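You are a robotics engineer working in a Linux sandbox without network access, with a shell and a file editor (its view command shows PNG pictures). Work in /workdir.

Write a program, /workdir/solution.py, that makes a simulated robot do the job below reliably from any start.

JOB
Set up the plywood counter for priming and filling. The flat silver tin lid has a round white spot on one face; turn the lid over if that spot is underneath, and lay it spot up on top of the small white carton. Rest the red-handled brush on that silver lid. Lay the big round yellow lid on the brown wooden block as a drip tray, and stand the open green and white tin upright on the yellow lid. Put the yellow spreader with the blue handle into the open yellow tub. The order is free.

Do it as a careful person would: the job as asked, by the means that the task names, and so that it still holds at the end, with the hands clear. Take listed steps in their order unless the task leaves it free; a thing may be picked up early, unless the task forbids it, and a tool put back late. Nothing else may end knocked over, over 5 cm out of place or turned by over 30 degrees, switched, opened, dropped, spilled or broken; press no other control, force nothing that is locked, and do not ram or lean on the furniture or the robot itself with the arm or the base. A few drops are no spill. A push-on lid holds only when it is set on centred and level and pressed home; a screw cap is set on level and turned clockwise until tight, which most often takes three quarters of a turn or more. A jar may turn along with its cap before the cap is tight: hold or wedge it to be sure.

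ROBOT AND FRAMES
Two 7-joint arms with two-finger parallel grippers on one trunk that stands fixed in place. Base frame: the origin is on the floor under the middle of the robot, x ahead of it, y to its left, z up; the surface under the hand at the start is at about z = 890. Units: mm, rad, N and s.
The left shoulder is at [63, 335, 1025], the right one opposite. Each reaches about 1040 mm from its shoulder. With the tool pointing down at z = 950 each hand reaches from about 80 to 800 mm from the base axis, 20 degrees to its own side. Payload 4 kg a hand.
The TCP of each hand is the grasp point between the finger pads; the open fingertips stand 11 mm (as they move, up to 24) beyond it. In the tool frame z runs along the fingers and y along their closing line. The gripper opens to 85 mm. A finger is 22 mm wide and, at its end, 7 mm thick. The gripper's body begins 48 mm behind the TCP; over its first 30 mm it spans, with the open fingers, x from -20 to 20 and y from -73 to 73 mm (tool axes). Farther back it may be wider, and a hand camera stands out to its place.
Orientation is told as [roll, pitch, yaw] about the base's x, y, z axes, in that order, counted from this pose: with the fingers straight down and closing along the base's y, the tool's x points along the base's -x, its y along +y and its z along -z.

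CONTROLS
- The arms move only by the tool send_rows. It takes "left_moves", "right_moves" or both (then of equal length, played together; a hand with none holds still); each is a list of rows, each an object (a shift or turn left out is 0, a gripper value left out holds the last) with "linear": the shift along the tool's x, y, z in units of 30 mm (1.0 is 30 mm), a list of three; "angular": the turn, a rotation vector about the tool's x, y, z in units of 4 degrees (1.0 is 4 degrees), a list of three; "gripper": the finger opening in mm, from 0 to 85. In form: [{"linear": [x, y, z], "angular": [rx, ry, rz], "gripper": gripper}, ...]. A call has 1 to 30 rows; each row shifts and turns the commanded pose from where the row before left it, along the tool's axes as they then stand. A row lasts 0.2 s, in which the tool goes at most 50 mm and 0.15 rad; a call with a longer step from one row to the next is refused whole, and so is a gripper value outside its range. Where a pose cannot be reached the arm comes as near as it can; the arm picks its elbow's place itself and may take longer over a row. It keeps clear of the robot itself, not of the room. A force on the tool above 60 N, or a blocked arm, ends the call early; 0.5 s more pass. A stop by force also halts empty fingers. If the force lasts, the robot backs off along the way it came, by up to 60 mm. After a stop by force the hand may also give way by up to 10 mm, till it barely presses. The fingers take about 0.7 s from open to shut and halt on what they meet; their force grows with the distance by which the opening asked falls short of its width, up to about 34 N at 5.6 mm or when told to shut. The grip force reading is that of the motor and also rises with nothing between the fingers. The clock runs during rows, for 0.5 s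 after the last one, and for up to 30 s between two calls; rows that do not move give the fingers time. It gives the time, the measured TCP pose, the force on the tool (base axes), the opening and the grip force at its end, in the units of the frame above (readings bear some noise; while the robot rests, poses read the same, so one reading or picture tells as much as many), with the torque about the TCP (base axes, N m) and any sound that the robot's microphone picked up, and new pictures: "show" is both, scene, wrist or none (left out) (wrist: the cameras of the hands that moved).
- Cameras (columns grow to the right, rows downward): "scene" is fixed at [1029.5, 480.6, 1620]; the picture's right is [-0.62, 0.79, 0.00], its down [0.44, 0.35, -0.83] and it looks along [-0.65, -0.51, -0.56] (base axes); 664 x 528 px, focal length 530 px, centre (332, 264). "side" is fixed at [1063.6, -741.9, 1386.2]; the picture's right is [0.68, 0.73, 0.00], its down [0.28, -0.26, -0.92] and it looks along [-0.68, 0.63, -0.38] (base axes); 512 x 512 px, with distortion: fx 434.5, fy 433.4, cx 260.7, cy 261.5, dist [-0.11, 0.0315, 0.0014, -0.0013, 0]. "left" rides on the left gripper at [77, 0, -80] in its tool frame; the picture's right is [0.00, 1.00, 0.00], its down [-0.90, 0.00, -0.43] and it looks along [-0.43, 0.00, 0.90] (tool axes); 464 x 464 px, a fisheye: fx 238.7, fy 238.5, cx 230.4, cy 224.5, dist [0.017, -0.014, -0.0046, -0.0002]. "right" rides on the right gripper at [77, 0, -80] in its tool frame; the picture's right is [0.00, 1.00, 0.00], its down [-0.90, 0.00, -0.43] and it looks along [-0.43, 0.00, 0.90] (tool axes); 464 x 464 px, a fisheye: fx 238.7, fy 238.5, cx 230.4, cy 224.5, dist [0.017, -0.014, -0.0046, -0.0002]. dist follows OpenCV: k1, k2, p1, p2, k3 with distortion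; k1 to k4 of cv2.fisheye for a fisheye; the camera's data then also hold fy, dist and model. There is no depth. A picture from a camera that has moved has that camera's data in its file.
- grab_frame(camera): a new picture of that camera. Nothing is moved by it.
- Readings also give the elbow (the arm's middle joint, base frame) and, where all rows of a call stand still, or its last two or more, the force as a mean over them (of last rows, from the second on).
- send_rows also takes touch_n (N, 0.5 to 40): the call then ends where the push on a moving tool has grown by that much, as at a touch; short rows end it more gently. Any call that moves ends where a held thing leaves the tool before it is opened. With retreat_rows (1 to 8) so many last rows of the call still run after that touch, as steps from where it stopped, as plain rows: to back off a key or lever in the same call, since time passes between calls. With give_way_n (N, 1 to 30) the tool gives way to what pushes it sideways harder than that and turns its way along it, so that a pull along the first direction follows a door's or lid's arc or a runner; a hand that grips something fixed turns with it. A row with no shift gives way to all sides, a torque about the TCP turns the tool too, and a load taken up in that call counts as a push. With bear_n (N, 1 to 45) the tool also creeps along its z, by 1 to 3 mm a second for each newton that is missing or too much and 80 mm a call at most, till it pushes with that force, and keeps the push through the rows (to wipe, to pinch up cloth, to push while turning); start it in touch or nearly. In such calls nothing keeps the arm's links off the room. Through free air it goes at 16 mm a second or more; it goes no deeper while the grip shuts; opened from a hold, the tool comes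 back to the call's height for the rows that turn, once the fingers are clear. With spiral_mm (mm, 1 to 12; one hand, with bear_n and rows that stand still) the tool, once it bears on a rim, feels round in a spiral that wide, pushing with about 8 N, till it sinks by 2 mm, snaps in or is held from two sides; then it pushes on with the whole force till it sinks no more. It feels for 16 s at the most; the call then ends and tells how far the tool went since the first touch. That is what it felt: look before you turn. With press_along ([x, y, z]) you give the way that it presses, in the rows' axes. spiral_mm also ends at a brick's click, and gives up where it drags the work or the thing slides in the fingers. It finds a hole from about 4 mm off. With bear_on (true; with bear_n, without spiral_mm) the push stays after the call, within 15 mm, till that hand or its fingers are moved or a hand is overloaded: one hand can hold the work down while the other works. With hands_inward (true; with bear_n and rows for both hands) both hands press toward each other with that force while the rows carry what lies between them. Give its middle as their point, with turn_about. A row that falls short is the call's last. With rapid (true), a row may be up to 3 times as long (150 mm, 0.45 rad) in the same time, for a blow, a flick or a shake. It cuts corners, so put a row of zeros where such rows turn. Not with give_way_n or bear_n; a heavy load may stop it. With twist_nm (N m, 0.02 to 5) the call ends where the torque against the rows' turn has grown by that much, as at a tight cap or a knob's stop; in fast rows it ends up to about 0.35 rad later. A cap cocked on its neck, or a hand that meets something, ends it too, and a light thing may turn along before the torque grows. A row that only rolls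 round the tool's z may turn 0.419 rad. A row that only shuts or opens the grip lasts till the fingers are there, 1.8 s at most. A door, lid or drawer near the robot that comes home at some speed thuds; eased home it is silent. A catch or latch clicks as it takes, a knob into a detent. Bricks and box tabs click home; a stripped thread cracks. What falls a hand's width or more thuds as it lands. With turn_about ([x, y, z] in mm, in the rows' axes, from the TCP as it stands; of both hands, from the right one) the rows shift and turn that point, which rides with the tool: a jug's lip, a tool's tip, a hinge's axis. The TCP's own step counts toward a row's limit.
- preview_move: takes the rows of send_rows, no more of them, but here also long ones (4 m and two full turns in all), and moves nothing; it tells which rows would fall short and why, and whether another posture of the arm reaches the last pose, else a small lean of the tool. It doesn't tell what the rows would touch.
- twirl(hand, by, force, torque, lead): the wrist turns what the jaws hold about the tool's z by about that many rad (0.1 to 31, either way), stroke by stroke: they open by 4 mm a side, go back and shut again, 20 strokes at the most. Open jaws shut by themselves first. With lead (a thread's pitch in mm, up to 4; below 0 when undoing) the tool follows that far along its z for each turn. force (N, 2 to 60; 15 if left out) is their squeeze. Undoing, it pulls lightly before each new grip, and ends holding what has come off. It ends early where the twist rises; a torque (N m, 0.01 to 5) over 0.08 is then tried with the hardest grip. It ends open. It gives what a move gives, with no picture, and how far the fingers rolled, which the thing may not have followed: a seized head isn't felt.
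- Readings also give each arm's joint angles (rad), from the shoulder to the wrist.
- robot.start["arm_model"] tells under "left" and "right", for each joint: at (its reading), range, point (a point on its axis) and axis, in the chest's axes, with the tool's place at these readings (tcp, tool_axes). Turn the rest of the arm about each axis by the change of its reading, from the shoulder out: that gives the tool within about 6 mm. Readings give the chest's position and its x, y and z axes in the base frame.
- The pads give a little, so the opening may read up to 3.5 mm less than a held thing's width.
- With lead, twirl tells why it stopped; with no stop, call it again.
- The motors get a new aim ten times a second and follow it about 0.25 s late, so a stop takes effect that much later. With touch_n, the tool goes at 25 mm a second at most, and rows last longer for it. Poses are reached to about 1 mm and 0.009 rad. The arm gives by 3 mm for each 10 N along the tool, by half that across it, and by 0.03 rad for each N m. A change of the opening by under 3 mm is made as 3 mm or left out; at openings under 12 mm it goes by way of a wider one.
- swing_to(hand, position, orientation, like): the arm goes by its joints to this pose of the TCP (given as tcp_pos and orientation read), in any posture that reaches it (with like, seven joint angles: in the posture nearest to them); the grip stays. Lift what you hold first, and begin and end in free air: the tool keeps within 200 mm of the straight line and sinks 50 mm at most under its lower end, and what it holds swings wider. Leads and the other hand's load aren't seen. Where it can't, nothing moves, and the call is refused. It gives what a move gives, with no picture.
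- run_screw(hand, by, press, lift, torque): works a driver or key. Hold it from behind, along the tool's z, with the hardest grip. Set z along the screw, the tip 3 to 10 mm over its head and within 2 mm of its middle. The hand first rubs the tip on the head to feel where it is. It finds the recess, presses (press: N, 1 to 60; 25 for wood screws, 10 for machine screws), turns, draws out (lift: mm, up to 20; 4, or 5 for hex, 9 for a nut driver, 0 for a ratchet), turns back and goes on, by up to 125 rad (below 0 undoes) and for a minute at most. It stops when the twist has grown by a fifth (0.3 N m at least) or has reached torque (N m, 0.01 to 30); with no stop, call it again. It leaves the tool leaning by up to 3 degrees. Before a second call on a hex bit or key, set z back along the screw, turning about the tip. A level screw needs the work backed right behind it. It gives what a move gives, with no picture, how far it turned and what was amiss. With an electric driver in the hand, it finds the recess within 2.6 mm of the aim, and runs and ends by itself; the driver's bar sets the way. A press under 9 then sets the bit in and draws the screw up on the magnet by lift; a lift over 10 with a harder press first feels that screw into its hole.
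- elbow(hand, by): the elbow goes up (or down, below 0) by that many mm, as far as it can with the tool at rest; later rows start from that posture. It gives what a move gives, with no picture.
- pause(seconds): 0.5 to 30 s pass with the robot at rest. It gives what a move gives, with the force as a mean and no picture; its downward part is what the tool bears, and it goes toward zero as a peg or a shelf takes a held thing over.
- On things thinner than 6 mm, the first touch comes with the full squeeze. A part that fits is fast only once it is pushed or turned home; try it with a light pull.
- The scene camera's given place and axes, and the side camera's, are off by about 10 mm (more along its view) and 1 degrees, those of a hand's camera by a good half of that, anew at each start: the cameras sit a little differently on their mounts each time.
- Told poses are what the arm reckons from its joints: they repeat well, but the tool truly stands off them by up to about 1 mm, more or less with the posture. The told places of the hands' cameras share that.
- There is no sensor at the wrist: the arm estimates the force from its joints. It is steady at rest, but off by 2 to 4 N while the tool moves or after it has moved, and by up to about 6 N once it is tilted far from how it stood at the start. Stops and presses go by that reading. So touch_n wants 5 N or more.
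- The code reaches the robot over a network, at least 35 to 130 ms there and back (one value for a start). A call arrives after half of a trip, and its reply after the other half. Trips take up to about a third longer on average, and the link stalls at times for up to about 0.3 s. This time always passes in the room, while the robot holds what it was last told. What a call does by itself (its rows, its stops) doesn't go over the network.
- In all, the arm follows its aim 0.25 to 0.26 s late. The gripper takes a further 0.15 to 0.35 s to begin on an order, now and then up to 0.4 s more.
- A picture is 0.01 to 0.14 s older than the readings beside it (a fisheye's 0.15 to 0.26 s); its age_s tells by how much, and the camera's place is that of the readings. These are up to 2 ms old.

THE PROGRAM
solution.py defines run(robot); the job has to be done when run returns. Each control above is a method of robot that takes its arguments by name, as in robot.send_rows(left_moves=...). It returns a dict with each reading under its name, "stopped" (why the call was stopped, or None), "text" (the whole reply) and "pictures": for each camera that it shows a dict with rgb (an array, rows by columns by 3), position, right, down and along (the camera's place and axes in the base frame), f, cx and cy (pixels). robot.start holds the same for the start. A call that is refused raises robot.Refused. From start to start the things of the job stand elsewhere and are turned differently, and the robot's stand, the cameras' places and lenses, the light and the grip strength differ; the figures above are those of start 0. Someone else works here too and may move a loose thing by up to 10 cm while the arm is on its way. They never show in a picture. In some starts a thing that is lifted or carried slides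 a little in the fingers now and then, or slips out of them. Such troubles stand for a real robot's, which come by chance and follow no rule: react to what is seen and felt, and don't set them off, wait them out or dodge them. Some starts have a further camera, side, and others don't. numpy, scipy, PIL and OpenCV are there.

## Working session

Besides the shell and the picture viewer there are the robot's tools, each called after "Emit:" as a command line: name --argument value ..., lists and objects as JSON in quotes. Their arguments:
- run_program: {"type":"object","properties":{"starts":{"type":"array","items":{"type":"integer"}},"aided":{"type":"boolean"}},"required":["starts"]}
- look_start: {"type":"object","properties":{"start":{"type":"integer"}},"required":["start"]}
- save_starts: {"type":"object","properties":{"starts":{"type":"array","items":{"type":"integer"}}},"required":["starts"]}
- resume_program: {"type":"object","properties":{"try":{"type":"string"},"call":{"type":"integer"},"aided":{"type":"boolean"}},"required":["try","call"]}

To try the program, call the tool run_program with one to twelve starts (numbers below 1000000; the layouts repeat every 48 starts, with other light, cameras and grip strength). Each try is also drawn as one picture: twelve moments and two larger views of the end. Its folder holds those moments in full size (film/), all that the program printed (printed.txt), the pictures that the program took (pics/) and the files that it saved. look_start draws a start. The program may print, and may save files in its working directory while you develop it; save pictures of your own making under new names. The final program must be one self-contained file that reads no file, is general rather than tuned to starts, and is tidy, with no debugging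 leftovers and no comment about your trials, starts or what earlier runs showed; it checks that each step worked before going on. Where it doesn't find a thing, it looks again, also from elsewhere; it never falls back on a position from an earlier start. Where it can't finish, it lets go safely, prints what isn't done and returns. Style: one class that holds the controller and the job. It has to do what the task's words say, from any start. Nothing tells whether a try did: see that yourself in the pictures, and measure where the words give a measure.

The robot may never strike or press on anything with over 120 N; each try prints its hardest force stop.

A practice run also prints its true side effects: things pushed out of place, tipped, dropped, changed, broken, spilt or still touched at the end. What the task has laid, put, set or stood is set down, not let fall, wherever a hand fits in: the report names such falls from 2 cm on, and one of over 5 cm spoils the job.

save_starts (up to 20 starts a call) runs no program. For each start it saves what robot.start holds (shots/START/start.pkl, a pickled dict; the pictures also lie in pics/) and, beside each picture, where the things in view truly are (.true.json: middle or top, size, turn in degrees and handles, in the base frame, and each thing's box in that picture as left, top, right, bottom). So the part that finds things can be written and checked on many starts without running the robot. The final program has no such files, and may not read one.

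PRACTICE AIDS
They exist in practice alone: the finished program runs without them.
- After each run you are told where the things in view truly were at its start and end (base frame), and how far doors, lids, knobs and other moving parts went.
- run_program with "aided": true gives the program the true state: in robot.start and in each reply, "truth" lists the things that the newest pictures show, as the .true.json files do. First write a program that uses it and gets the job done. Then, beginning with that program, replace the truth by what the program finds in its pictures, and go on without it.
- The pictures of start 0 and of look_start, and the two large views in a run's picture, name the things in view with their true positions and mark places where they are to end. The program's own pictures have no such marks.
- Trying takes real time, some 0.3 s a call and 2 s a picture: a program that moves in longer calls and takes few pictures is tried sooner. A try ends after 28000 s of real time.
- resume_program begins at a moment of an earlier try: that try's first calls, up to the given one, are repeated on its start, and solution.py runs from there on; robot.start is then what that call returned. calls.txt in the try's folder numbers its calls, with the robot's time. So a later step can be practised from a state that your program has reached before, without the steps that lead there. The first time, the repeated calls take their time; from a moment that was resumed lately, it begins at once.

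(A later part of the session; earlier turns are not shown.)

Emit:
run_program --starts '[558,581,582,586,592,596,599,602,614,576,577]'

```text
start 558: the program ran to its end; ended at 423 s after 285 calls; force stops 0; side effects: none; picture: runs/052_start558/film.png
truly, at the start (base frame, mm): primer tin lid middle [388.0, 226.0, 894.0], turned -90.0 degrees; downlight box middle [522.0, 227.0, 945.0], turned -90.0 degrees; filler tub lid middle [410.0, -50.0, 906.0], turned -90.0 degrees; oak worktop offcut middle [743.0, -26.0, 903.0], turned 2.0 degrees; primer tin middle [688.0, 169.0, 925.0], turned -32.0 degrees; plastic spreader middle [612.0, -170.0, 898.0], turned 0.0 degrees; yellow filler tub middle [645.0, -387.0, 979.0], turned 161.0 degrees; paint brush middle [384.0, -356.0, 896.0], turned 49.0 degrees
truly, at the end (base frame, mm): primer tin lid middle [524.0, 221.0, 1004.0], turned -75.0 degrees; downlight box middle [522.0, 227.0, 945.0], turned -89.0 degrees; filler tub lid middle [753.0, -27.0, 933.0], turned -115.0 degrees; oak worktop offcut middle [743.0, -26.0, 903.0], turned 2.0 degrees; primer tin middle [748.0, -26.0, 973.0], turned -14.0 degrees; yellow filler tub middle [645.0, -387.0, 979.0], turned 161.0 degrees; paint brush middle [529.0, 225.0, 1015.0], turned -150.0 degrees
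truly, parts that move: peninsula top drawer slides from 0 (shut) to 410 (open) mm: 0 at the start, 0 to 0 on the way, 0 at the end; peninsula middle drawer slides from 0 (shut) to 410 (open) mm: 0 at the start, 0 to 0 on the way, 0 at the end

start 581: the program ran to its end; ended at 457 s after 278 calls; force stops 0; side effects: none; picture: runs/052_start581/film.png
truly, at the start (base frame, mm): primer tin lid middle [549.0, 642.0, 4.0], turned 180.0 degrees; downlight box middle [547.0, 331.0, 945.0], turned 180.0 degrees; filler tub lid middle [460.0, -50.0, 906.0], turned -90.0 degrees; oak worktop offcut middle [827.0, 66.0, 903.0], turned -129.0 degrees; primer tin middle [691.0, 348.0, 925.0], turned 150.0 degrees; plastic spreader middle [814.0, -206.0, 898.0], turned -124.0 degrees; yellow filler tub middle [576.0, -375.0, 979.0], turned -175.0 degrees; paint brush middle [477.0, -227.0, 896.0], turned 3.0 degrees
truly, at the end (base frame, mm): primer tin lid middle [549.0, 642.0, 4.0], turned 180.0 degrees; downlight box middle [547.0, 331.0, 945.0], turned 180.0 degrees; filler tub lid middle [829.0, 69.0, 934.0], turned -111.0 degrees; oak worktop offcut middle [827.0, 66.0, 903.0], turned -129.0 degrees; primer tin middle [824.0, 70.0, 973.0], turned 158.0 degrees; yellow filler tub middle [576.0, -375.0, 979.0], turned -175.0 degrees; paint brush middle [477.0, -227.0, 896.0], turned 3.0 degrees
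truly, parts that move: peninsula top drawer slides from 0 (shut) to 410 (open) mm: 0 at the start, 0 to 0 on the way, 0 at the end
Not done: the silver lid is not in its place at the carton. The silver lid was not found on the counter.
Not done: the brush is not in its place at the silver lid. The silver lid was not found on the counter.

start 582: the program ran to its end; ended at 435 s after 278 calls; force stops 0; side effects: none; picture: runs/052_start582/film.png
truly, at the start (base frame, mm): primer tin lid middle [130.0, 269.0, 7.0], turned 169.0 degrees; downlight box middle [465.0, 160.0, 945.0], turned -119.0 degrees; filler tub lid middle [460.0, -50.0, 906.0], turned -90.0 degrees; oak worktop offcut middle [861.0, 74.0, 903.0], turned 11.0 degrees; primer tin middle [527.0, 333.0, 925.0], turned 168.0 degrees; plastic spreader middle [807.0, -246.0, 898.0], turned 142.0 degrees; yellow filler tub middle [586.0, -292.0, 979.0], turned 88.0 degrees; paint brush middle [418.0, -382.0, 896.0], turned 88.0 degrees
truly, at the end (base frame, mm): primer tin lid middle [130.0, 269.0, 7.0], turned 169.0 degrees; downlight box middle [465.0, 160.0, 945.0], turned -119.0 degrees; filler tub lid middle [871.0, 77.0, 933.0], turned -74.0 degrees; oak worktop offcut middle [861.0, 74.0, 903.0], turned 11.0 degrees; primer tin middle [858.0, 70.0, 973.0], turned 147.0 degrees; yellow filler tub middle [586.0, -292.0, 979.0], turned 88.0 degrees; paint brush middle [418.0, -382.0, 896.0], turned 88.0 degrees
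truly, parts that move: peninsula top drawer slides from 0 (shut) to 410 (open) mm: 0 at the start, 0 to 0 on the way, 0 at the end
Not done: the silver lid is not in its place at the carton. The silver lid was not found on the counter.
Not done: the brush is not in its place at the silver lid. The silver lid was not found on the counter.

start 586: the program ran to its end; ended at 633 s after 397 calls; force stops 0; side effects: none; picture: runs/052_start586/film.png
truly, at the start (base frame, mm): primer tin lid middle [198.0, 245.0, 7.0], turned -70.0 degrees; downlight box middle [502.0, 317.0, 945.0], turned -74.0 degrees; filler tub lid middle [510.0, -50.0, 906.0], turned -90.0 degrees; oak worktop offcut middle [796.0, 97.0, 903.0], turned -71.0 degrees; primer tin middle [828.0, 302.0, 925.0], turned 98.0 degrees; plastic spreader middle [818.0, -140.0, 898.0], turned 170.0 degrees; yellow filler tub middle [718.0, -368.0, 979.0], turned -142.0 degrees; paint brush middle [493.0, -389.0, 896.0], turned 51.0 degrees
truly, at the end (base frame, mm): primer tin lid middle [198.0, 245.0, 7.0], turned -70.0 degrees; downlight box middle [502.0, 317.0, 945.0], turned -74.0 degrees; filler tub lid middle [805.0, 102.0, 934.0], turned -144.0 degrees; oak worktop offcut middle [796.0, 97.0, 903.0], turned -71.0 degrees; primer tin middle [792.0, 102.0, 973.0], turned 69.0 degrees; yellow filler tub middle [718.0, -368.0, 979.0], turned -142.0 degrees; paint brush middle [493.0, -389.0, 896.0], turned 51.0 degrees
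truly, parts that move: peninsula top drawer slides from 0 (shut) to 410 (open) mm: 0 at the start, 0 to 0 on the way, 0 at the end; peninsula middle drawer slides from 0 (shut) to 410 (open) mm: 0 at the start, 0 to 0 on the way, 0 at the end
The yellow lid has slipped while it was carried.
The spreader was missed or has slipped while it was lifted.
Not done: the silver lid is not in its place at the carton. The silver lid was not found on the counter.
Not done: the brush is not in its place at the silver lid. The silver lid was not found on the counter.

start 592: the program ran to its end; ended at 404 s after 261 calls; force stops 0; side effects: none; picture: runs/052_start592/film.png
truly, at the start (base frame, mm): primer tin lid middle [62.0, 210.0, 50.0], turned -60.0 degrees; downlight box middle [456.0, 80.0, 945.0], turned -121.0 degrees; filler tub lid middle [460.0, -100.0, 906.0], turned -90.0 degrees; oak worktop offcut middle [768.0, 12.0, 903.0], turned 19.0 degrees; primer tin middle [556.0, 286.0, 925.0], turned -135.0 degrees; plastic spreader middle [722.0, -219.0, 898.0], turned -5.0 degrees; yellow filler tub middle [668.0, -402.0, 979.0], turned 70.0 degrees; paint brush middle [410.0, -373.0, 896.0], turned -55.0 degrees
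truly, at the end (base frame, mm): primer tin lid middle [62.0, 210.0, 50.0], turned -60.0 degrees; downlight box middle [456.0, 80.0, 945.0], turned -121.0 degrees; filler tub lid middle [778.0, 14.0, 933.0], turned -75.0 degrees; oak worktop offcut middle [768.0, 12.0, 903.0], turned 19.0 degrees; primer tin middle [773.0, 14.0, 973.0], turned 137.0 degrees; yellow filler tub middle [668.0, -402.0, 979.0], turned 70.0 degrees; paint brush middle [410.0, -373.0, 896.0], turned -55.0 degrees
truly, parts that move: peninsula top drawer slides from 0 (shut) to 410 (open) mm: 0 at the start, 0 to 0 on the way, 0 at the end; peninsula middle drawer slides from 0 (shut) to 410 (open) mm: 0 at the start, 0 to 0 on the way, 0 at the end
Not done: the silver lid is not in its place at the carton. The silver lid was not found on the counter.
Not done: the brush is not in its place at the silver lid. The silver lid was not found on the counter.

start 596: the program ran to its end; ended at 452 s after 282 calls; force stops 0; side effects: none; picture: runs/052_start596/film.png
truly, at the start (base frame, mm): primer tin lid middle [223.0, 217.0, 7.0], turned -136.0 degrees; downlight box middle [425.0, 165.0, 945.0], turned -101.0 degrees; filler tub lid middle [460.0, -100.0, 906.0], turned -90.0 degrees; oak worktop offcut middle [792.0, -62.0, 903.0], turned 90.0 degrees; primer tin middle [797.0, 302.0, 925.0], turned -160.0 degrees; plastic spreader middle [834.0, -225.0, 898.0], turned -175.0 degrees; yellow filler tub middle [770.0, -402.0, 979.0], turned 87.0 degrees; paint brush middle [443.0, -438.0, 896.0], turned 167.0 degrees
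truly, at the end (base frame, mm): primer tin lid middle [223.0, 217.0, 7.0], turned -136.0 degrees; downlight box middle [425.0, 165.0, 945.0], turned -101.0 degrees; filler tub lid middle [799.0, -60.0, 933.0], turned -90.0 degrees; oak worktop offcut middle [792.0, -62.0, 903.0], turned 90.0 degrees; primer tin middle [785.0, -57.0, 973.0], turned -173.0 degrees; yellow filler tub middle [770.0, -402.0, 979.0], turned 87.0 degrees; paint brush middle [443.0, -438.0, 896.0], turned 167.0 degrees
truly, parts that move: peninsula top drawer slides from 0 (shut) to 410 (open) mm: 0 at the start, 0 to 0 on the way, 0 at the end
Not done: the silver lid is not in its place at the carton. The silver lid was not found on the counter.
Not done: the brush is not in its place at the silver lid. The silver lid was not found on the counter.

start 599: the program ran to its end; ended at 391 s after 241 calls; force stops 0; side effects: none; picture: runs/052_start599/film.png
truly, at the start (base frame, mm): primer tin lid middle [413.0, 566.0, 4.0], turned -170.0 degrees; downlight box middle [466.0, 268.0, 945.0], turned -170.0 degrees; filler tub lid middle [460.0, -100.0, 906.0], turned -90.0 degrees; oak worktop offcut middle [729.0, 9.0, 903.0], turned 106.0 degrees; primer tin middle [908.0, 318.0, 925.0], turned -91.0 degrees; plastic spreader middle [705.0, -195.0, 898.0], turned -148.0 degrees; yellow filler tub middle [650.0, -391.0, 979.0], turned 13.0 degrees; paint brush middle [385.0, -321.0, 896.0], turned -110.0 degrees
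truly, at the end (base frame, mm): primer tin lid middle [413.0, 566.0, 4.0], turned -170.0 degrees; downlight box middle [466.0, 268.0, 945.0], turned -170.0 degrees; filler tub lid middle [735.0, 12.0, 933.0], turned -110.0 degrees; oak worktop offcut middle [729.0, 9.0, 903.0], turned 106.0 degrees; primer tin middle [715.0, 27.0, 973.0], turned -100.0 degrees; yellow filler tub middle [650.0, -391.0, 979.0], turned 13.0 degrees; paint brush middle [385.0, -321.0, 896.0], turned -110.0 degrees
truly, parts that move: peninsula top drawer slides from 0 (shut) to 410 (open) mm: 0 at the start, 0 to 0 on the way, 0 at the end
Not done: the silver lid is not in its place at the carton. The silver lid was not found on the counter.
Not done: the brush is not in its place at the silver lid. The silver lid was not found on the counter.

start 602: the program ran to its end; ended at 407 s after 242 calls; force stops 0; side effects: none; picture: runs/052_start602/film.png
truly, at the start (base frame, mm): primer tin lid middle [140.0, 370.0, 6.0], turned -115.0 degrees; downlight box middle [423.0, 240.0, 945.0], turned -115.0 degrees; filler tub lid middle [460.0, -100.0, 906.0], turned -90.0 degrees; oak worktop offcut middle [750.0, 24.0, 903.0], turned -9.0 degrees; primer tin middle [801.0, 249.0, 925.0], turned 125.0 degrees; plastic spreader middle [735.0, -214.0, 898.0], turned -107.0 degrees; yellow filler tub middle [610.0, -428.0, 979.0], turned -90.0 degrees; paint brush middle [511.0, -298.0, 896.0], turned 0.0 degrees
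truly, at the end (base frame, mm): primer tin lid middle [140.0, 370.0, 6.0], turned -115.0 degrees; downlight box middle [423.0, 240.0, 945.0], turned -115.0 degrees; filler tub lid middle [757.0, 24.0, 933.0], turned -87.0 degrees; oak worktop offcut middle [750.0, 24.0, 903.0], turned -9.0 degrees; primer tin middle [747.0, 47.0, 973.0], turned 106.0 degrees; yellow filler tub middle [610.0, -428.0, 979.0], turned -90.0 degrees; paint brush middle [511.0, -298.0, 896.0], turned 0.0 degrees
truly, parts that move: peninsula top drawer slides from 0 (shut) to 410 (open) mm: 0 at the start, 0 to 0 on the way, 0 at the end
Not done: the silver lid is not in its place at the carton. The silver lid was not found on the counter.
Not done: the brush is not in its place at the silver lid. The silver lid was not found on the counter.

start 614: the program ran to its end; ended at 553 s after 337 calls; force stops 0; side effects: none; picture: runs/052_start614/film.png
truly, at the start (base frame, mm): primer tin lid middle [383.0, 625.0, 4.0], turned -170.0 degrees; downlight box middle [436.0, 318.0, 945.0], turned -170.0 degrees; filler tub lid middle [460.0, -50.0, 906.0], turned -90.0 degrees; oak worktop offcut middle [738.0, 30.0, 903.0], turned -111.0 degrees; primer tin middle [623.0, 343.0, 925.0], turned 152.0 degrees; plastic spreader middle [813.0, -285.0, 898.0], turned 137.0 degrees; yellow filler tub middle [610.0, -378.0, 979.0], turned -90.0 degrees; paint brush middle [414.0, -336.0, 896.0], turned 100.0 degrees
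truly, at the end (base frame, mm): primer tin lid middle [383.0, 625.0, 4.0], turned -170.0 degrees; downlight box middle [436.0, 318.0, 945.0], turned -170.0 degrees; filler tub lid middle [749.0, 30.0, 933.0], turned -113.0 degrees; oak worktop offcut middle [738.0, 30.0, 903.0], turned -111.0 degrees; primer tin middle [739.0, 33.0, 973.0], turned 149.0 degrees; yellow filler tub middle [610.0, -378.0, 979.0], turned -90.0 degrees; paint brush middle [414.0, -336.0, 896.0], turned 100.0 degrees
truly, parts that move: peninsula top drawer slides from 0 (shut) to 410 (open) mm: 0 at the start, 0 to 0 on the way, 0 at the end
The spreader has slipped while it was carried.
Not done: the silver lid is not in its place at the carton. The silver lid was not found on the counter.
Not done: the brush is not in its place at the silver lid. The silver lid was not found on the counter.

start 576: the program ran to its end; ended at 480 s after 322 calls; force stops 0; side effects: none; picture: runs/052_start576/film.png
truly, at the start (base frame, mm): primer tin lid middle [360.0, 173.0, 894.0], turned -12.0 degrees; downlight box middle [390.0, 318.0, 945.0], turned -12.0 degrees; filler tub lid middle [310.0, -100.0, 906.0], turned -90.0 degrees; oak worktop offcut middle [579.0, -48.0, 903.0], turned 100.0 degrees; primer tin middle [628.0, 254.0, 925.0], turned -137.0 degrees; plastic spreader middle [673.0, -356.0, 898.0], turned 177.0 degrees; yellow filler tub middle [457.0, -387.0, 979.0], turned -75.0 degrees; paint brush middle [282.0, -430.0, 896.0], turned 101.0 degrees
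truly, at the end (base frame, mm): primer tin lid middle [386.0, 314.0, 1004.0], turned -154.0 degrees; downlight box middle [390.0, 319.0, 945.0], turned -12.0 degrees; filler tub lid middle [584.0, -48.0, 933.0], turned -96.0 degrees; oak worktop offcut middle [579.0, -48.0, 903.0], turned 100.0 degrees; primer tin middle [580.0, -50.0, 973.0], turned 152.0 degrees; yellow filler tub middle [457.0, -387.0, 979.0], turned -75.0 degrees; paint brush middle [389.0, 308.0, 1015.0], turned 120.0 degrees
truly, parts that move: peninsula top drawer slides from 0 (shut) to 410 (open) mm: 0 at the start, 0 to 0 on the way, 0 at the end

start 577: the program ran to its end; ended at 446 s after 314 calls; force stops 0; side effects: none; picture: runs/052_start577/film.png
truly, at the start (base frame, mm): primer tin lid middle [532.0, 98.0, 894.0], turned 25.0 degrees; downlight box middle [474.0, 219.0, 945.0], turned 25.0 degrees; filler tub lid middle [410.0, -100.0, 906.0], turned -90.0 degrees; oak worktop offcut middle [791.0, -7.0, 903.0], turned -151.0 degrees; primer tin middle [808.0, 249.0, 925.0], turned 179.0 degrees; plastic spreader middle [717.0, -209.0, 898.0], turned 5.0 degrees; yellow filler tub middle [750.0, -433.0, 979.0], turned -26.0 degrees; paint brush middle [488.0, -402.0, 896.0], turned 3.0 degrees
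truly, at the end (base frame, mm): primer tin lid middle [472.0, 215.0, 1004.0], turned 178.0 degrees; downlight box middle [473.0, 221.0, 945.0], turned 25.0 degrees; filler tub lid middle [805.0, -4.0, 933.0], turned -75.0 degrees; oak worktop offcut middle [791.0, -7.0, 903.0], turned -151.0 degrees; primer tin middle [781.0, -1.0, 973.0], turned 149.0 degrees; yellow filler tub middle [750.0, -433.0, 979.0], turned -26.0 degrees; paint brush middle [469.0, 210.0, 1015.0], turned 60.0 degrees
truly, parts that move: peninsula top drawer slides from 0 (shut) to 410 (open) mm: 0 at the start, 0 to 0 on the way, 0 at the end
```

Emit:
run_program --starts '[578,579,580,583,584,585,587,588,589,590]'

```text
start 578: the program ran to its end; ended at 449 s after 309 calls; force stops 0; side effects: none; picture: runs/053_start578/film.png
truly, at the start (base frame, mm): primer tin lid middle [539.0, 226.0, 894.0], turned 59.0 degrees; downlight box middle [425.0, 296.0, 945.0], turned 58.0 degrees; filler tub lid middle [460.0, -50.0, 906.0], turned -90.0 degrees; oak worktop offcut middle [732.0, 55.0, 903.0], turned -174.0 degrees; primer tin middle [808.0, 265.0, 925.0], turned -140.0 degrees; plastic spreader middle [749.0, -144.0, 898.0], turned -162.0 degrees; yellow filler tub middle [723.0, -341.0, 979.0], turned -99.0 degrees; paint brush middle [454.0, -378.0, 896.0], turned 105.0 degrees
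truly, at the end (base frame, mm): primer tin lid middle [428.0, 284.0, 1004.0], turned 142.0 degrees; downlight box middle [425.0, 295.0, 945.0], turned 59.0 degrees; filler tub lid middle [748.0, 55.0, 934.0], turned -90.0 degrees; oak worktop offcut middle [732.0, 55.0, 903.0], turned -174.0 degrees; primer tin middle [744.0, 54.0, 973.0], turned -161.0 degrees; yellow filler tub middle [723.0, -341.0, 979.0], turned -99.0 degrees; paint brush middle [431.0, 287.0, 1015.0], turned -149.0 degrees
truly, parts that move: peninsula top drawer slides from 0 (shut) to 410 (open) mm: 0 at the start, 0 to 0 on the way, 0 at the end

start 579: the program ran to its end; ended at 451 s after 285 calls; force stops 0; side effects: none; picture: runs/053_start579/film.png
truly, at the start (base frame, mm): primer tin lid middle [623.0, 229.0, 894.0], turned 77.0 degrees; downlight box middle [496.0, 234.0, 945.0], turned 82.0 degrees; filler tub lid middle [410.0, -50.0, 906.0], turned -90.0 degrees; oak worktop offcut middle [742.0, 121.0, 903.0], turned 131.0 degrees; primer tin middle [812.0, 356.0, 925.0], turned 87.0 degrees; plastic spreader middle [676.0, -122.0, 898.0], turned 115.0 degrees; yellow filler tub middle [697.0, -366.0, 979.0], turned -75.0 degrees; paint brush middle [517.0, -287.0, 896.0], turned 87.0 degrees
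truly, at the end (base frame, mm): primer tin lid middle [496.0, 224.0, 1004.0], turned 138.0 degrees; downlight box middle [496.0, 234.0, 945.0], turned 82.0 degrees; filler tub lid middle [747.0, 126.0, 933.0], turned -70.0 degrees; oak worktop offcut middle [742.0, 121.0, 903.0], turned 131.0 degrees; primer tin middle [748.0, 122.0, 973.0], turned 68.0 degrees; yellow filler tub middle [697.0, -366.0, 979.0], turned -75.0 degrees; paint brush middle [501.0, 227.0, 1015.0], turned -165.0 degrees
truly, parts that move: peninsula top drawer slides from 0 (shut) to 410 (open) mm: 0 at the start, 0 to 0 on the way, 0 at the end

start 580: the program ran to its end; ended at 488 s after 317 calls; force stops 0; side effects: none; picture: runs/053_start580/film.png
truly, at the start (base frame, mm): primer tin lid middle [368.0, 94.0, 905.0], turned -35.0 degrees; downlight box middle [444.0, 204.0, 945.0], turned -34.0 degrees; filler tub lid middle [360.0, -51.0, 907.0], turned -90.0 degrees; oak worktop offcut middle [730.0, 60.0, 903.0], turned -2.0 degrees; primer tin middle [827.0, 287.0, 925.0], turned 31.0 degrees; plastic spreader middle [688.0, -133.0, 898.0], turned 27.0 degrees; yellow filler tub middle [568.0, -346.0, 979.0], turned -119.0 degrees; paint brush middle [324.0, -385.0, 896.0], turned 42.0 degrees
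truly, at the end (base frame, mm): primer tin lid middle [443.0, 198.0, 1004.0], turned -144.0 degrees; downlight box middle [444.0, 204.0, 945.0], turned -34.0 degrees; filler tub lid middle [741.0, 66.0, 933.0], turned -74.0 degrees; oak worktop offcut middle [730.0, 60.0, 903.0], turned -2.0 degrees; primer tin middle [724.0, 81.0, 973.0], turned 2.0 degrees; yellow filler tub middle [568.0, -346.0, 979.0], turned -119.0 degrees; paint brush middle [447.0, 201.0, 1015.0], turned -150.0 degrees

start 583: the program ran to its end; ended at 426 s after 304 calls; force stops 0; side effects: none; picture: runs/053_start583/film.png
truly, at the start (base frame, mm): primer tin lid middle [515.0, 203.0, 894.0], turned 19.0 degrees; downlight box middle [471.0, 329.0, 945.0], turned 19.0 degrees; filler tub lid middle [510.0, -50.0, 906.0], turned -90.0 degrees; oak worktop offcut middle [790.0, 6.0, 903.0], turned -93.0 degrees; primer tin middle [804.0, 353.0, 925.0], turned -164.0 degrees; plastic spreader middle [712.0, -170.0, 898.0], turned 0.0 degrees; yellow filler tub middle [706.0, -347.0, 979.0], turned -52.0 degrees; paint brush middle [452.0, -352.0, 896.0], turned 137.0 degrees
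truly, at the end (base frame, mm): primer tin lid middle [471.0, 340.0, 1004.0], turned 72.0 degrees; downlight box middle [471.0, 330.0, 945.0], turned 19.0 degrees; filler tub lid middle [803.0, 7.0, 933.0], turned -92.0 degrees; oak worktop offcut middle [790.0, 6.0, 903.0], turned -93.0 degrees; primer tin middle [796.0, 10.0, 973.0], turned 147.0 degrees; yellow filler tub middle [706.0, -347.0, 979.0], turned -52.0 degrees; paint brush middle [475.0, 349.0, 1015.0], turned -105.0 degrees
truly, parts that move: peninsula top drawer slides from 0 (shut) to 410 (open) mm: 0 at the start, 0 to 0 on the way, 0 at the end; peninsula middle drawer slides from 0 (shut) to 410 (open) mm: 0 at the start, 0 to 0 on the way, 0 at the end

start 584: the program ran to its end; ended at 514 s after 330 calls; force stops 0; side effects: none; picture: runs/053_start584/film.png
truly, at the start (base frame, mm): primer tin lid middle [867.0, 148.0, 894.0], turned 92.0 degrees; downlight box middle [733.0, 144.0, 945.0], turned 92.0 degrees; filler tub lid middle [410.0, -100.0, 906.0], turned -90.0 degrees; oak worktop offcut middle [777.0, -13.0, 903.0], turned 4.0 degrees; primer tin middle [645.0, 318.0, 925.0], turned 105.0 degrees; plastic spreader middle [660.0, -184.0, 898.0], turned 12.0 degrees; yellow filler tub middle [603.0, -377.0, 979.0], turned 8.0 degrees; paint brush middle [374.0, -419.0, 896.0], turned 56.0 degrees
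truly, at the end (base frame, mm): primer tin lid middle [739.0, 142.0, 1004.0], turned 121.0 degrees; downlight box middle [733.0, 144.0, 945.0], turned 92.0 degrees; filler tub lid middle [786.0, -9.0, 934.0], turned -78.0 degrees; oak worktop offcut middle [777.0, -13.0, 903.0], turned 4.0 degrees; primer tin middle [780.0, -12.0, 973.0], turned 122.0 degrees; yellow filler tub middle [603.0, -377.0, 979.0], turned 8.0 degrees; paint brush middle [736.0, 135.0, 1015.0], turned 44.0 degrees
truly, parts that move: peninsula top drawer slides from 0 (shut) to 410 (open) mm: 0 at the start, 0 to 0 on the way, 0 at the end

start 585: the program ran to its end; ended at 518 s after 330 calls; force stops 0; side effects: none; picture: runs/053_start585/film.png
truly, at the start (base frame, mm): primer tin lid middle [553.0, 262.0, 916.0], turned 115.0 degrees; downlight box middle [461.0, 221.0, 945.0], turned 114.0 degrees; filler tub lid middle [410.0, -100.0, 906.0], turned -90.0 degrees; oak worktop offcut middle [730.0, 130.0, 903.0], turned -28.0 degrees; primer tin middle [639.0, 319.0, 925.0], turned -8.0 degrees; plastic spreader middle [797.0, -292.0, 898.0], turned 152.0 degrees; yellow filler tub middle [581.0, -334.0, 979.0], turned -105.0 degrees; paint brush middle [378.0, -309.0, 896.0], turned 58.0 degrees
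truly, at the end (base frame, mm): primer tin lid middle [462.0, 217.0, 1004.0], turned 94.0 degrees; downlight box middle [457.0, 221.0, 945.0], turned 114.0 degrees; filler tub lid middle [738.0, 133.0, 933.0], turned -35.0 degrees; oak worktop offcut middle [730.0, 130.0, 903.0], turned -28.0 degrees; primer tin middle [737.0, 131.0, 973.0], turned 58.0 degrees; yellow filler tub middle [581.0, -334.0, 979.0], turned -105.0 degrees; paint brush middle [467.0, 221.0, 1015.0], turned -166.0 degrees
truly, parts that move: peninsula top drawer slides from 0 (shut) to 410 (open) mm: 0 at the start, 0 to 0 on the way, 0 at the end; peninsula middle drawer slides from 0 (shut) to 410 (open) mm: 0 at the start, 0 to 0 on the way, 0 at the end

start 587: the program ran to its end; ended at 461 s after 325 calls; force stops 0; side effects: none; picture: runs/053_start587/film.png
truly, at the start (base frame, mm): primer tin lid middle [390.0, 309.0, 894.0], turned -70.0 degrees; downlight box middle [513.0, 355.0, 945.0], turned -70.0 degrees; filler tub lid middle [460.0, -50.0, 906.0], turned -90.0 degrees; oak worktop offcut middle [692.0, -20.0, 903.0], turned -2.0 degrees; primer tin middle [667.0, 352.0, 925.0], turned 18.0 degrees; plastic spreader middle [867.0, -207.0, 898.0], turned 155.0 degrees; yellow filler tub middle [624.0, -322.0, 979.0], turned 15.0 degrees; paint brush middle [415.0, -320.0, 896.0], turned -115.0 degrees
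truly, at the end (base frame, mm): primer tin lid middle [512.0, 366.0, 1004.0], turned 171.0 degrees; downlight box middle [513.0, 355.0, 945.0], turned -70.0 degrees; filler tub lid middle [697.0, -23.0, 934.0], turned -95.0 degrees; oak worktop offcut middle [692.0, -20.0, 903.0], turned -2.0 degrees; primer tin middle [697.0, -24.0, 973.0], turned -36.0 degrees; yellow filler tub middle [624.0, -322.0, 979.0], turned 15.0 degrees; paint brush middle [510.0, 377.0, 1015.0], turned -74.0 degrees
truly, parts that move: peninsula top drawer slides from 0 (shut) to 410 (open) mm: 0 at the start, 0 to 0 on the way, 0 at the end

start 588: the program ran to its end; ended at 400 s after 271 calls; force stops 0; side effects: none; picture: runs/053_start588/film.png
truly, at the start (base frame, mm): primer tin lid middle [541.0, 335.0, 894.0], turned 138.0 degrees; downlight box middle [451.0, 236.0, 945.0], turned 138.0 degrees; filler tub lid middle [460.0, -50.0, 906.0], turned -90.0 degrees; oak worktop offcut middle [721.0, 119.0, 903.0], turned -51.0 degrees; primer tin middle [941.0, 326.0, 925.0], turned -118.0 degrees; plastic spreader middle [731.0, -151.0, 898.0], turned -77.0 degrees; yellow filler tub middle [635.0, -356.0, 979.0], turned -96.0 degrees; paint brush middle [437.0, -265.0, 896.0], turned 57.0 degrees
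truly, at the end (base frame, mm): primer tin lid middle [453.0, 228.0, 1004.0], turned 68.0 degrees; downlight box middle [451.0, 235.0, 945.0], turned 138.0 degrees; filler tub lid middle [732.0, 124.0, 933.0], turned -42.0 degrees; oak worktop offcut middle [721.0, 119.0, 903.0], turned -51.0 degrees; primer tin middle [750.0, 113.0, 973.0], turned -143.0 degrees; yellow filler tub middle [635.0, -356.0, 979.0], turned -96.0 degrees; paint brush middle [452.0, 229.0, 1015.0], turned -165.0 degrees
truly, parts that move: peninsula top drawer slides from 0 (shut) to 410 (open) mm: 0 at the start, 0 to 0 on the way, 0 at the end

start 589: the program ran to its end; ended at 602 s after 399 calls; force stops 0; side effects: none; picture: runs/053_start589/film.png
truly, at the start (base frame, mm): primer tin lid middle [794.0, -40.0, 894.0], turned 112.0 degrees; downlight box middle [668.0, -1.0, 945.0], turned 83.0 degrees; filler tub lid middle [460.0, -50.0, 906.0], turned -90.0 degrees; oak worktop offcut middle [889.0, 79.0, 903.0], turned -25.0 degrees; primer tin middle [758.0, 302.0, 925.0], turned -62.0 degrees; plastic spreader middle [806.0, -295.0, 898.0], turned 8.0 degrees; yellow filler tub middle [610.0, -378.0, 979.0], turned -90.0 degrees; paint brush middle [426.0, -313.0, 896.0], turned -77.0 degrees
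truly, at the end (base frame, mm): primer tin lid middle [664.0, -14.0, 1004.0], turned 172.0 degrees; downlight box middle [668.0, -2.0, 945.0], turned 83.0 degrees; filler tub lid middle [891.0, 75.0, 933.0], turned -75.0 degrees; oak worktop offcut middle [889.0, 79.0, 903.0], turned -25.0 degrees; primer tin middle [877.0, 94.0, 973.0], turned -45.0 degrees; yellow filler tub middle [610.0, -378.0, 979.0], turned -90.0 degrees; paint brush middle [653.0, -12.0, 1015.0], turned 0.0 degrees
truly, parts that move: peninsula top drawer slides from 0 (shut) to 410 (open) mm: 0 at the start, 0 to 0 on the way, 0 at the end; peninsula middle drawer slides from 0 (shut) to 410 (open) mm: 0 at the start, 0 to 0 on the way, 0 at the end

start 590: the program ran to its end; ended at 417 s after 268 calls; force stops 0; side effects: none; picture: runs/053_start590/film.png
truly, at the start (base frame, mm): primer tin lid middle [536.0, 314.0, 894.0], turned 131.0 degrees; downlight box middle [435.0, 226.0, 945.0], turned 131.0 degrees; filler tub lid middle [410.0, -100.0, 906.0], turned -90.0 degrees; oak worktop offcut middle [816.0, 17.0, 903.0], turned 47.0 degrees; primer tin middle [726.0, 237.0, 925.0], turned -42.0 degrees; plastic spreader middle [615.0, -95.0, 898.0], turned -91.0 degrees; yellow filler tub middle [678.0, -333.0, 979.0], turned 150.0 degrees; paint brush middle [364.0, -323.0, 896.0], turned 72.0 degrees
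truly, at the end (base frame, mm): primer tin lid middle [440.0, 223.0, 1004.0], turned 68.0 degrees; downlight box middle [435.0, 226.0, 945.0], turned 131.0 degrees; filler tub lid middle [821.0, 24.0, 933.0], turned -66.0 degrees; oak worktop offcut middle [816.0, 17.0, 903.0], turned 47.0 degrees; primer tin middle [818.0, 19.0, 973.0], turned -49.0 degrees; yellow filler tub middle [678.0, -333.0, 979.0], turned 150.0 degrees; paint brush middle [444.0, 222.0, 1015.0], turned -166.0 degrees
truly, parts that move: peninsula top drawer slides from 0 (shut) to 410 (open) mm: 0 at the start, 0 to 0 on the way, 0 at the end; peninsula middle drawer slides from 0 (shut) to 410 (open) mm: 0 at the start, 0 to 0 on the way, 0 at the end
```

```bash
cd /workdir
python chk.py 052 558:524,221 576:386,314 577:472,215; cp v/a.png v/c.png; python chk.py 053 578:428,284 579:496,224 580:443,198 583:471,340 584:739,142 585:462,217 587:512,366 588:453,228 589:664,-14 590:440,223; python -c "
import cv2,numpy as np
cv2.imwrite('v/b.png',np.vstack([cv2.imread('v/c.png'),cv2.imread('v/a.png')]))"
```

```text
(no output)
```

View /workdir/v/b.png

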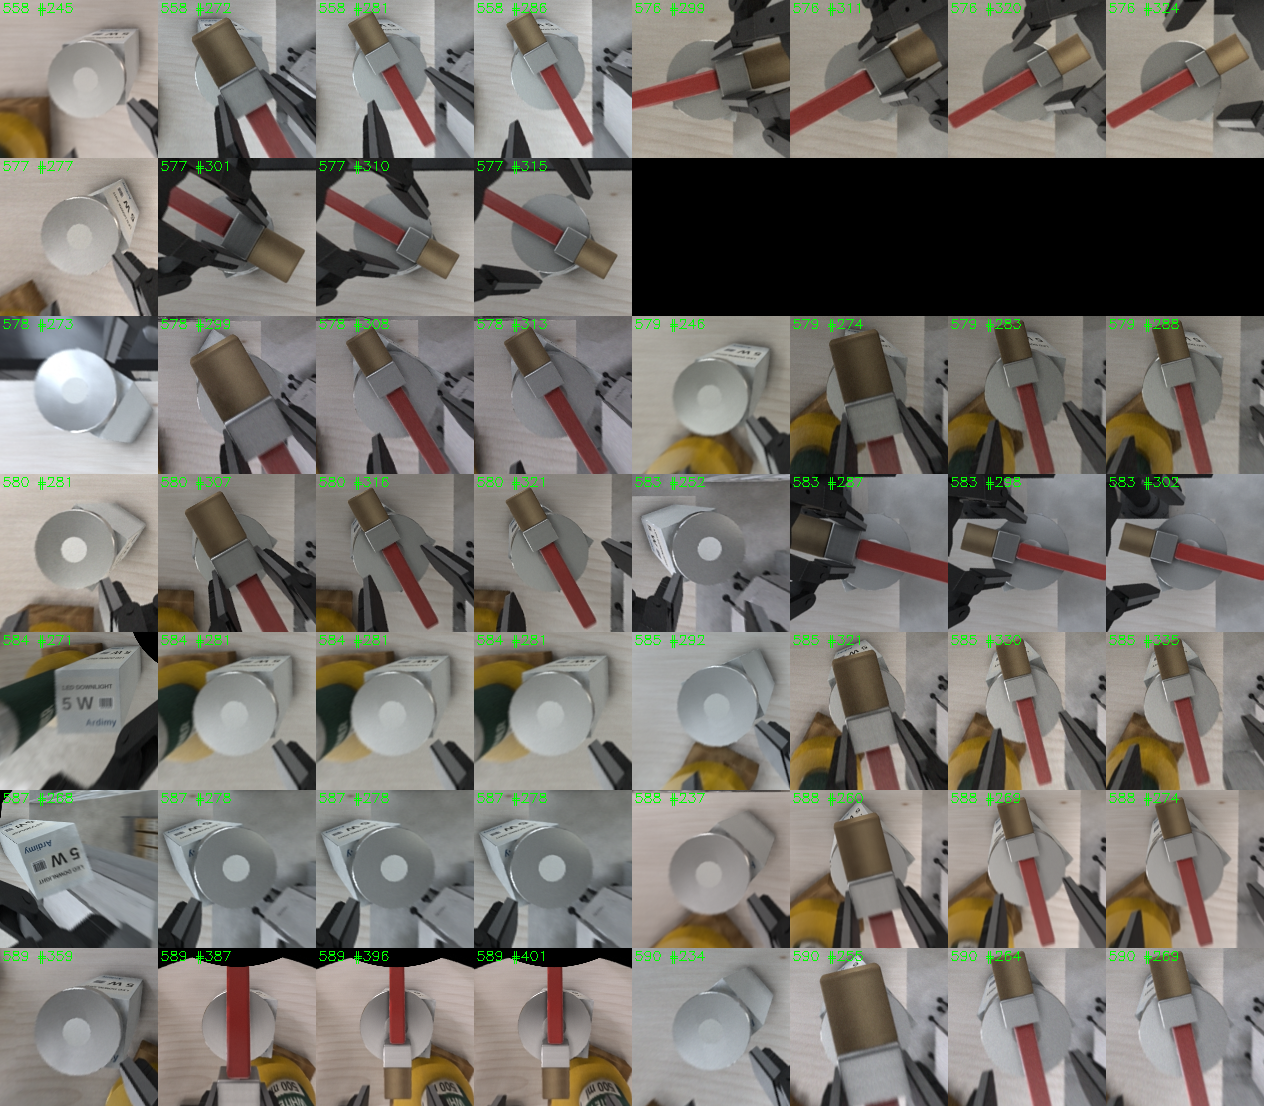

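Emit:
run_program --starts '[591,593,595,598,600,603,605,606,607,608]'

```text
start 591: the program ran to its end; ended at 475 s after 325 calls; force stops 0; side effects: none; picture: runs/054_start591/film.png
truly, at the start (base frame, mm): primer tin lid middle [634.0, 189.0, 894.0], turned -142.0 degrees; downlight box middle [717.0, 84.0, 945.0], turned -142.0 degrees; filler tub lid middle [510.0, -50.0, 906.0], turned -90.0 degrees; oak worktop offcut middle [984.0, 121.0, 903.0], turned -5.0 degrees; primer tin middle [841.0, 344.0, 925.0], turned 52.0 degrees; plastic spreader middle [930.0, -84.0, 898.0], turned -100.0 degrees; yellow filler tub middle [731.0, -366.0, 979.0], turned 97.0 degrees; paint brush middle [494.0, -330.0, 896.0], turned -117.0 degrees
truly, at the end (base frame, mm): primer tin lid middle [723.0, 94.0, 1004.0], turned -159.0 degrees; downlight box middle [718.0, 85.0, 945.0], turned -142.0 degrees; filler tub lid middle [985.0, 122.0, 934.0], turned -104.0 degrees; oak worktop offcut middle [984.0, 121.0, 903.0], turned -5.0 degrees; primer tin middle [963.0, 128.0, 973.0], turned 62.0 degrees; yellow filler tub middle [731.0, -366.0, 979.0], turned 97.0 degrees; paint brush middle [731.0, 98.0, 1015.0], turned -135.0 degrees
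truly, parts that move: peninsula top drawer slides from 0 (shut) to 410 (open) mm: 0 at the start, 0 to 0 on the way, 0 at the end; peninsula middle drawer slides from 0 (shut) to 410 (open) mm: 0 at the start, 0 to 0 on the way, 0 at the end

start 593: the program ran to its end; ended at 471 s after 308 calls; force stops 0; side effects: none; picture: runs/054_start593/film.png
truly, at the start (base frame, mm): primer tin lid middle [238.0, 244.0, 894.0], turned -178.0 degrees; downlight box middle [242.0, 110.0, 945.0], turned -178.0 degrees; filler tub lid middle [310.0, -100.0, 906.0], turned -90.0 degrees; oak worktop offcut middle [664.0, -11.0, 903.0], turned 8.0 degrees; primer tin middle [729.0, 295.0, 925.0], turned -65.0 degrees; plastic spreader middle [710.0, -323.0, 898.0], turned -87.0 degrees; yellow filler tub middle [542.0, -426.0, 979.0], turned -73.0 degrees; paint brush middle [320.0, -320.0, 896.0], turned -114.0 degrees
truly, at the end (base frame, mm): primer tin lid middle [238.0, 103.0, 1004.0], turned -30.0 degrees; downlight box middle [241.0, 110.0, 945.0], turned -178.0 degrees; filler tub lid middle [668.0, -22.0, 933.0], turned -93.0 degrees; oak worktop offcut middle [664.0, -11.0, 903.0], turned 8.0 degrees; primer tin middle [667.0, -19.0, 973.0], turned -102.0 degrees; yellow filler tub middle [542.0, -426.0, 979.0], turned -73.0 degrees; paint brush middle [245.0, 107.0, 1015.0], turned -150.0 degrees
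truly, parts that move: peninsula top drawer slides from 0 (shut) to 410 (open) mm: 0 at the start, 0 to 0 on the way, 0 at the end

start 595: the program ran to its end; ended at 504 s after 338 calls; force stops 0; side effects: none; picture: runs/054_start595/film.png
truly, at the start (base frame, mm): primer tin lid middle [417.0, 55.0, 894.0], turned -23.0 degrees; downlight box middle [469.0, 178.0, 945.0], turned -23.0 degrees; filler tub lid middle [410.0, -100.0, 907.0], turned -90.0 degrees; oak worktop offcut middle [832.0, -20.0, 903.0], turned -6.0 degrees; primer tin middle [753.0, 187.0, 925.0], turned 114.0 degrees; plastic spreader middle [813.0, -353.0, 898.0], turned -36.0 degrees; yellow filler tub middle [567.0, -391.0, 979.0], turned -61.0 degrees; paint brush middle [338.0, -373.0, 896.0], turned 87.0 degrees
truly, at the end (base frame, mm): primer tin lid middle [478.0, 177.0, 1004.0], turned 14.0 degrees; downlight box middle [470.0, 178.0, 945.0], turned -23.0 degrees; filler tub lid middle [841.0, -23.0, 933.0], turned -89.0 degrees; oak worktop offcut middle [832.0, -20.0, 903.0], turned -6.0 degrees; primer tin middle [836.0, -3.0, 973.0], turned 95.0 degrees; yellow filler tub middle [567.0, -391.0, 979.0], turned -61.0 degrees; paint brush middle [474.0, 170.0, 1015.0], turned 76.0 degrees
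truly, parts that move: peninsula top drawer slides from 0 (shut) to 410 (open) mm: 0 at the start, 0 to 0 on the way, 0 at the end

start 598: the program ran to its end; ended at 421 s after 299 calls; force stops 0; side effects: none; picture: runs/054_start598/film.png
truly, at the start (base frame, mm): primer tin lid middle [433.0, 397.0, 894.0], turned -115.0 degrees; downlight box middle [552.0, 343.0, 945.0], turned -114.0 degrees; filler tub lid middle [460.0, -50.0, 906.0], turned -90.0 degrees; oak worktop offcut middle [822.0, 90.0, 903.0], turned -7.0 degrees; primer tin middle [862.0, 280.0, 925.0], turned 7.0 degrees; plastic spreader middle [776.0, -181.0, 898.0], turned -117.0 degrees; yellow filler tub middle [551.0, -342.0, 979.0], turned -88.0 degrees; paint brush middle [384.0, -284.0, 896.0], turned -69.0 degrees
truly, at the end (base frame, mm): primer tin lid middle [559.0, 339.0, 1004.0], turned 110.0 degrees; downlight box middle [551.0, 339.0, 945.0], turned -114.0 degrees; filler tub lid middle [835.0, 89.0, 933.0], turned -112.0 degrees; oak worktop offcut middle [822.0, 90.0, 903.0], turned -7.0 degrees; primer tin middle [831.0, 88.0, 973.0], turned -4.0 degrees; yellow filler tub middle [551.0, -342.0, 979.0], turned -88.0 degrees; paint brush middle [546.0, 339.0, 1015.0], turned 14.0 degrees
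truly, parts that move: peninsula top drawer slides from 0 (shut) to 410 (open) mm: 0 at the start, 0 to 0 on the way, 0 at the end

start 600: the program ran to its end; ended at 465 s after 330 calls; force stops 0; side effects: none; picture: runs/054_start600/film.png
truly, at the start (base frame, mm): primer tin lid middle [583.0, 219.0, 894.0], turned 40.0 degrees; downlight box middle [497.0, 321.0, 945.0], turned 40.0 degrees; filler tub lid middle [510.0, -50.0, 906.0], turned -90.0 degrees; oak worktop offcut middle [974.0, 106.0, 903.0], turned -147.0 degrees; primer tin middle [752.0, 203.0, 925.0], turned 62.0 degrees; plastic spreader middle [720.0, -130.0, 898.0], turned -132.0 degrees; yellow filler tub middle [852.0, -381.0, 979.0], turned 156.0 degrees; paint brush middle [504.0, -317.0, 896.0], turned 103.0 degrees
truly, at the end (base frame, mm): primer tin lid middle [502.0, 310.0, 1004.0], turned -171.0 degrees; downlight box middle [498.0, 319.0, 945.0], turned 40.0 degrees; filler tub lid middle [980.0, 100.0, 934.0], turned -100.0 degrees; oak worktop offcut middle [974.0, 106.0, 903.0], turned -147.0 degrees; primer tin middle [955.0, 105.0, 973.0], turned 18.0 degrees; yellow filler tub middle [852.0, -381.0, 979.0], turned 156.0 degrees; paint brush middle [506.0, 315.0, 1015.0], turned -150.0 degrees
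truly, parts that move: peninsula top drawer slides from 0 (shut) to 410 (open) mm: 0 at the start, 0 to 0 on the way, 0 at the end; peninsula middle drawer slides from 0 (shut) to 410 (open) mm: 0 at the start, 0 to 0 on the way, 0 at the end

start 603: the program ran to its end; ended at 582 s after 390 calls; force stops 0; side effects: none; picture: runs/054_start603/film.png
truly, at the start (base frame, mm): primer tin lid middle [766.0, 28.0, 911.0], turned 87.0 degrees; downlight box middle [631.0, 41.0, 945.0], turned 86.0 degrees; filler tub lid middle [460.0, -50.0, 906.0], turned -90.0 degrees; oak worktop offcut middle [896.0, 65.0, 903.0], turned -171.0 degrees; primer tin middle [730.0, 260.0, 925.0], turned -145.0 degrees; plastic spreader middle [812.0, -167.0, 898.0], turned 24.0 degrees; yellow filler tub middle [632.0, -339.0, 979.0], turned 88.0 degrees; paint brush middle [425.0, -321.0, 896.0], turned -85.0 degrees
truly, at the end (base frame, mm): primer tin lid middle [629.0, 27.0, 1004.0], turned -166.0 degrees; downlight box middle [631.0, 40.0, 945.0], turned 86.0 degrees; filler tub lid middle [900.0, 66.0, 933.0], turned -59.0 degrees; oak worktop offcut middle [896.0, 65.0, 903.0], turned -171.0 degrees; primer tin middle [885.0, 82.0, 973.0], turned -134.0 degrees; yellow filler tub middle [632.0, -339.0, 979.0], turned 88.0 degrees; paint brush middle [618.0, 27.0, 1015.0], turned 1.0 degrees
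truly, parts that move: peninsula top drawer slides from 0 (shut) to 410 (open) mm: 0 at the start, 0 to 0 on the way, 0 at the end; peninsula middle drawer slides from 0 (shut) to 410 (open) mm: 0 at the start, 0 to 0 on the way, 0 at the end

start 605: the program ran to its end; ended at 612 s after 435 calls; force stops 1, the hardest at 60 N; side effects: none; picture: runs/054_start605/film.png
truly, at the start (base frame, mm): primer tin lid middle [590.0, 121.0, 894.0], turned 65.0 degrees; downlight box middle [469.0, 178.0, 945.0], turned 65.0 degrees; filler tub lid middle [510.0, -50.0, 906.0], turned -90.0 degrees; oak worktop offcut middle [821.0, 141.0, 903.0], turned -79.0 degrees; primer tin middle [593.0, 363.0, 925.0], turned 94.0 degrees; plastic spreader middle [718.0, -75.0, 898.0], turned 127.0 degrees; yellow filler tub middle [766.0, -341.0, 979.0], turned 60.0 degrees; paint brush middle [510.0, -217.0, 896.0], turned 14.0 degrees
truly, at the end (base frame, mm): primer tin lid middle [468.0, 167.0, 1004.0], turned 168.0 degrees; downlight box middle [469.0, 176.0, 945.0], turned 65.0 degrees; filler tub lid middle [831.0, 145.0, 933.0], turned -86.0 degrees; oak worktop offcut middle [821.0, 141.0, 903.0], turned -79.0 degrees; primer tin middle [825.0, 147.0, 973.0], turned 114.0 degrees; yellow filler tub middle [766.0, -341.0, 979.0], turned 60.0 degrees; paint brush middle [475.0, 171.0, 1015.0], turned -165.0 degrees
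truly, parts that move: peninsula top drawer slides from 0 (shut) to 410 (open) mm: 0 at the start, 0 to 0 on the way, 0 at the end; peninsula middle drawer slides from 0 (shut) to 410 (open) mm: 0 at the start, 0 to 0 on the way, 0 at the end
The silver lid has slipped while it was carried.

start 606: the program ran to its end; ended at 405 s after 283 calls; force stops 0; side effects: none; picture: runs/054_start606/film.png
truly, at the start (base frame, mm): primer tin lid middle [388.0, 226.0, 894.0], turned -90.0 degrees; downlight box middle [522.0, 227.0, 945.0], turned -90.0 degrees; filler tub lid middle [410.0, -50.0, 906.0], turned -90.0 degrees; oak worktop offcut middle [743.0, -26.0, 903.0], turned 2.0 degrees; primer tin middle [688.0, 169.0, 925.0], turned -32.0 degrees; plastic spreader middle [612.0, -170.0, 898.0], turned 0.0 degrees; yellow filler tub middle [645.0, -387.0, 979.0], turned 161.0 degrees; paint brush middle [384.0, -356.0, 896.0], turned 49.0 degrees
truly, at the end (base frame, mm): primer tin lid middle [524.0, 217.0, 1004.0], turned -72.0 degrees; downlight box middle [522.0, 226.0, 945.0], turned -90.0 degrees; filler tub lid middle [750.0, -26.0, 934.0], turned -114.0 degrees; oak worktop offcut middle [743.0, -26.0, 903.0], turned 2.0 degrees; primer tin middle [733.0, -23.0, 973.0], turned -21.0 degrees; yellow filler tub middle [645.0, -387.0, 979.0], turned 161.0 degrees; paint brush middle [526.0, 220.0, 1015.0], turned -150.0 degrees
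truly, parts that move: peninsula top drawer slides from 0 (shut) to 410 (open) mm: 0 at the start, 0 to 0 on the way, 0 at the end

start 607: the program ran to its end; ended at 465 s after 328 calls; force stops 0; side effects: none; picture: runs/054_start607/film.png
truly, at the start (base frame, mm): primer tin lid middle [535.0, 58.0, 894.0], turned 9.0 degrees; downlight box middle [514.0, 190.0, 945.0], turned 9.0 degrees; filler tub lid middle [460.0, -100.0, 906.0], turned -90.0 degrees; oak worktop offcut middle [905.0, 86.0, 903.0], turned 96.0 degrees; primer tin middle [700.0, 138.0, 925.0], turned 74.0 degrees; plastic spreader middle [830.0, -131.0, 898.0], turned -115.0 degrees; yellow filler tub middle [749.0, -369.0, 979.0], turned 4.0 degrees; paint brush middle [461.0, -317.0, 896.0], turned -52.0 degrees
truly, at the end (base frame, mm): primer tin lid middle [517.0, 179.0, 1004.0], turned -77.0 degrees; downlight box middle [514.0, 189.0, 945.0], turned 9.0 degrees; filler tub lid middle [909.0, 88.0, 933.0], turned -96.0 degrees; oak worktop offcut middle [905.0, 86.0, 903.0], turned 96.0 degrees; primer tin middle [909.0, 89.0, 973.0], turned 135.0 degrees; yellow filler tub middle [749.0, -369.0, 979.0], turned 4.0 degrees; paint brush middle [507.0, 178.0, 1015.0], turned 15.0 degrees
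truly, parts that move: peninsula top drawer slides from 0 (shut) to 410 (open) mm: 0 at the start, 0 to 0 on the way, 0 at the end; peninsula middle drawer slides from 0 (shut) to 410 (open) mm: 0 at the start, 0 to 0 on the way, 0 at the end

start 608: the program ran to its end; ended at 406 s after 283 calls; force stops 0; side effects: none; picture: runs/054_start608/film.png
truly, at the start (base frame, mm): primer tin lid middle [487.0, 180.0, 894.0], turned -49.0 degrees; downlight box middle [587.0, 267.0, 945.0], turned -49.0 degrees; filler tub lid middle [460.0, -100.0, 906.0], turned -90.0 degrees; oak worktop offcut middle [776.0, -5.0, 903.0], turned 44.0 degrees; primer tin middle [778.0, 246.0, 925.0], turned 98.0 degrees; plastic spreader middle [692.0, -219.0, 898.0], turned 150.0 degrees; yellow filler tub middle [708.0, -429.0, 979.0], turned -59.0 degrees; paint brush middle [425.0, -389.0, 896.0], turned 133.0 degrees
truly, at the end (base frame, mm): primer tin lid middle [587.0, 263.0, 1004.0], turned -99.0 degrees; downlight box middle [587.0, 267.0, 945.0], turned -49.0 degrees; filler tub lid middle [781.0, -6.0, 934.0], turned -104.0 degrees; oak worktop offcut middle [776.0, -5.0, 903.0], turned 44.0 degrees; primer tin middle [778.0, -5.0, 973.0], turned 113.0 degrees; yellow filler tub middle [708.0, -429.0, 979.0], turned -59.0 degrees; paint brush middle [592.0, 267.0, 1015.0], turned -134.0 degrees
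truly, parts that move: peninsula top drawer slides from 0 (shut) to 410 (open) mm: 0 at the start, 0 to 0 on the way, 0 at the end; peninsula middle drawer slides from 0 (shut) to 410 (open) mm: 0 at the start, 0 to 0 on the way, 0 at the end
```

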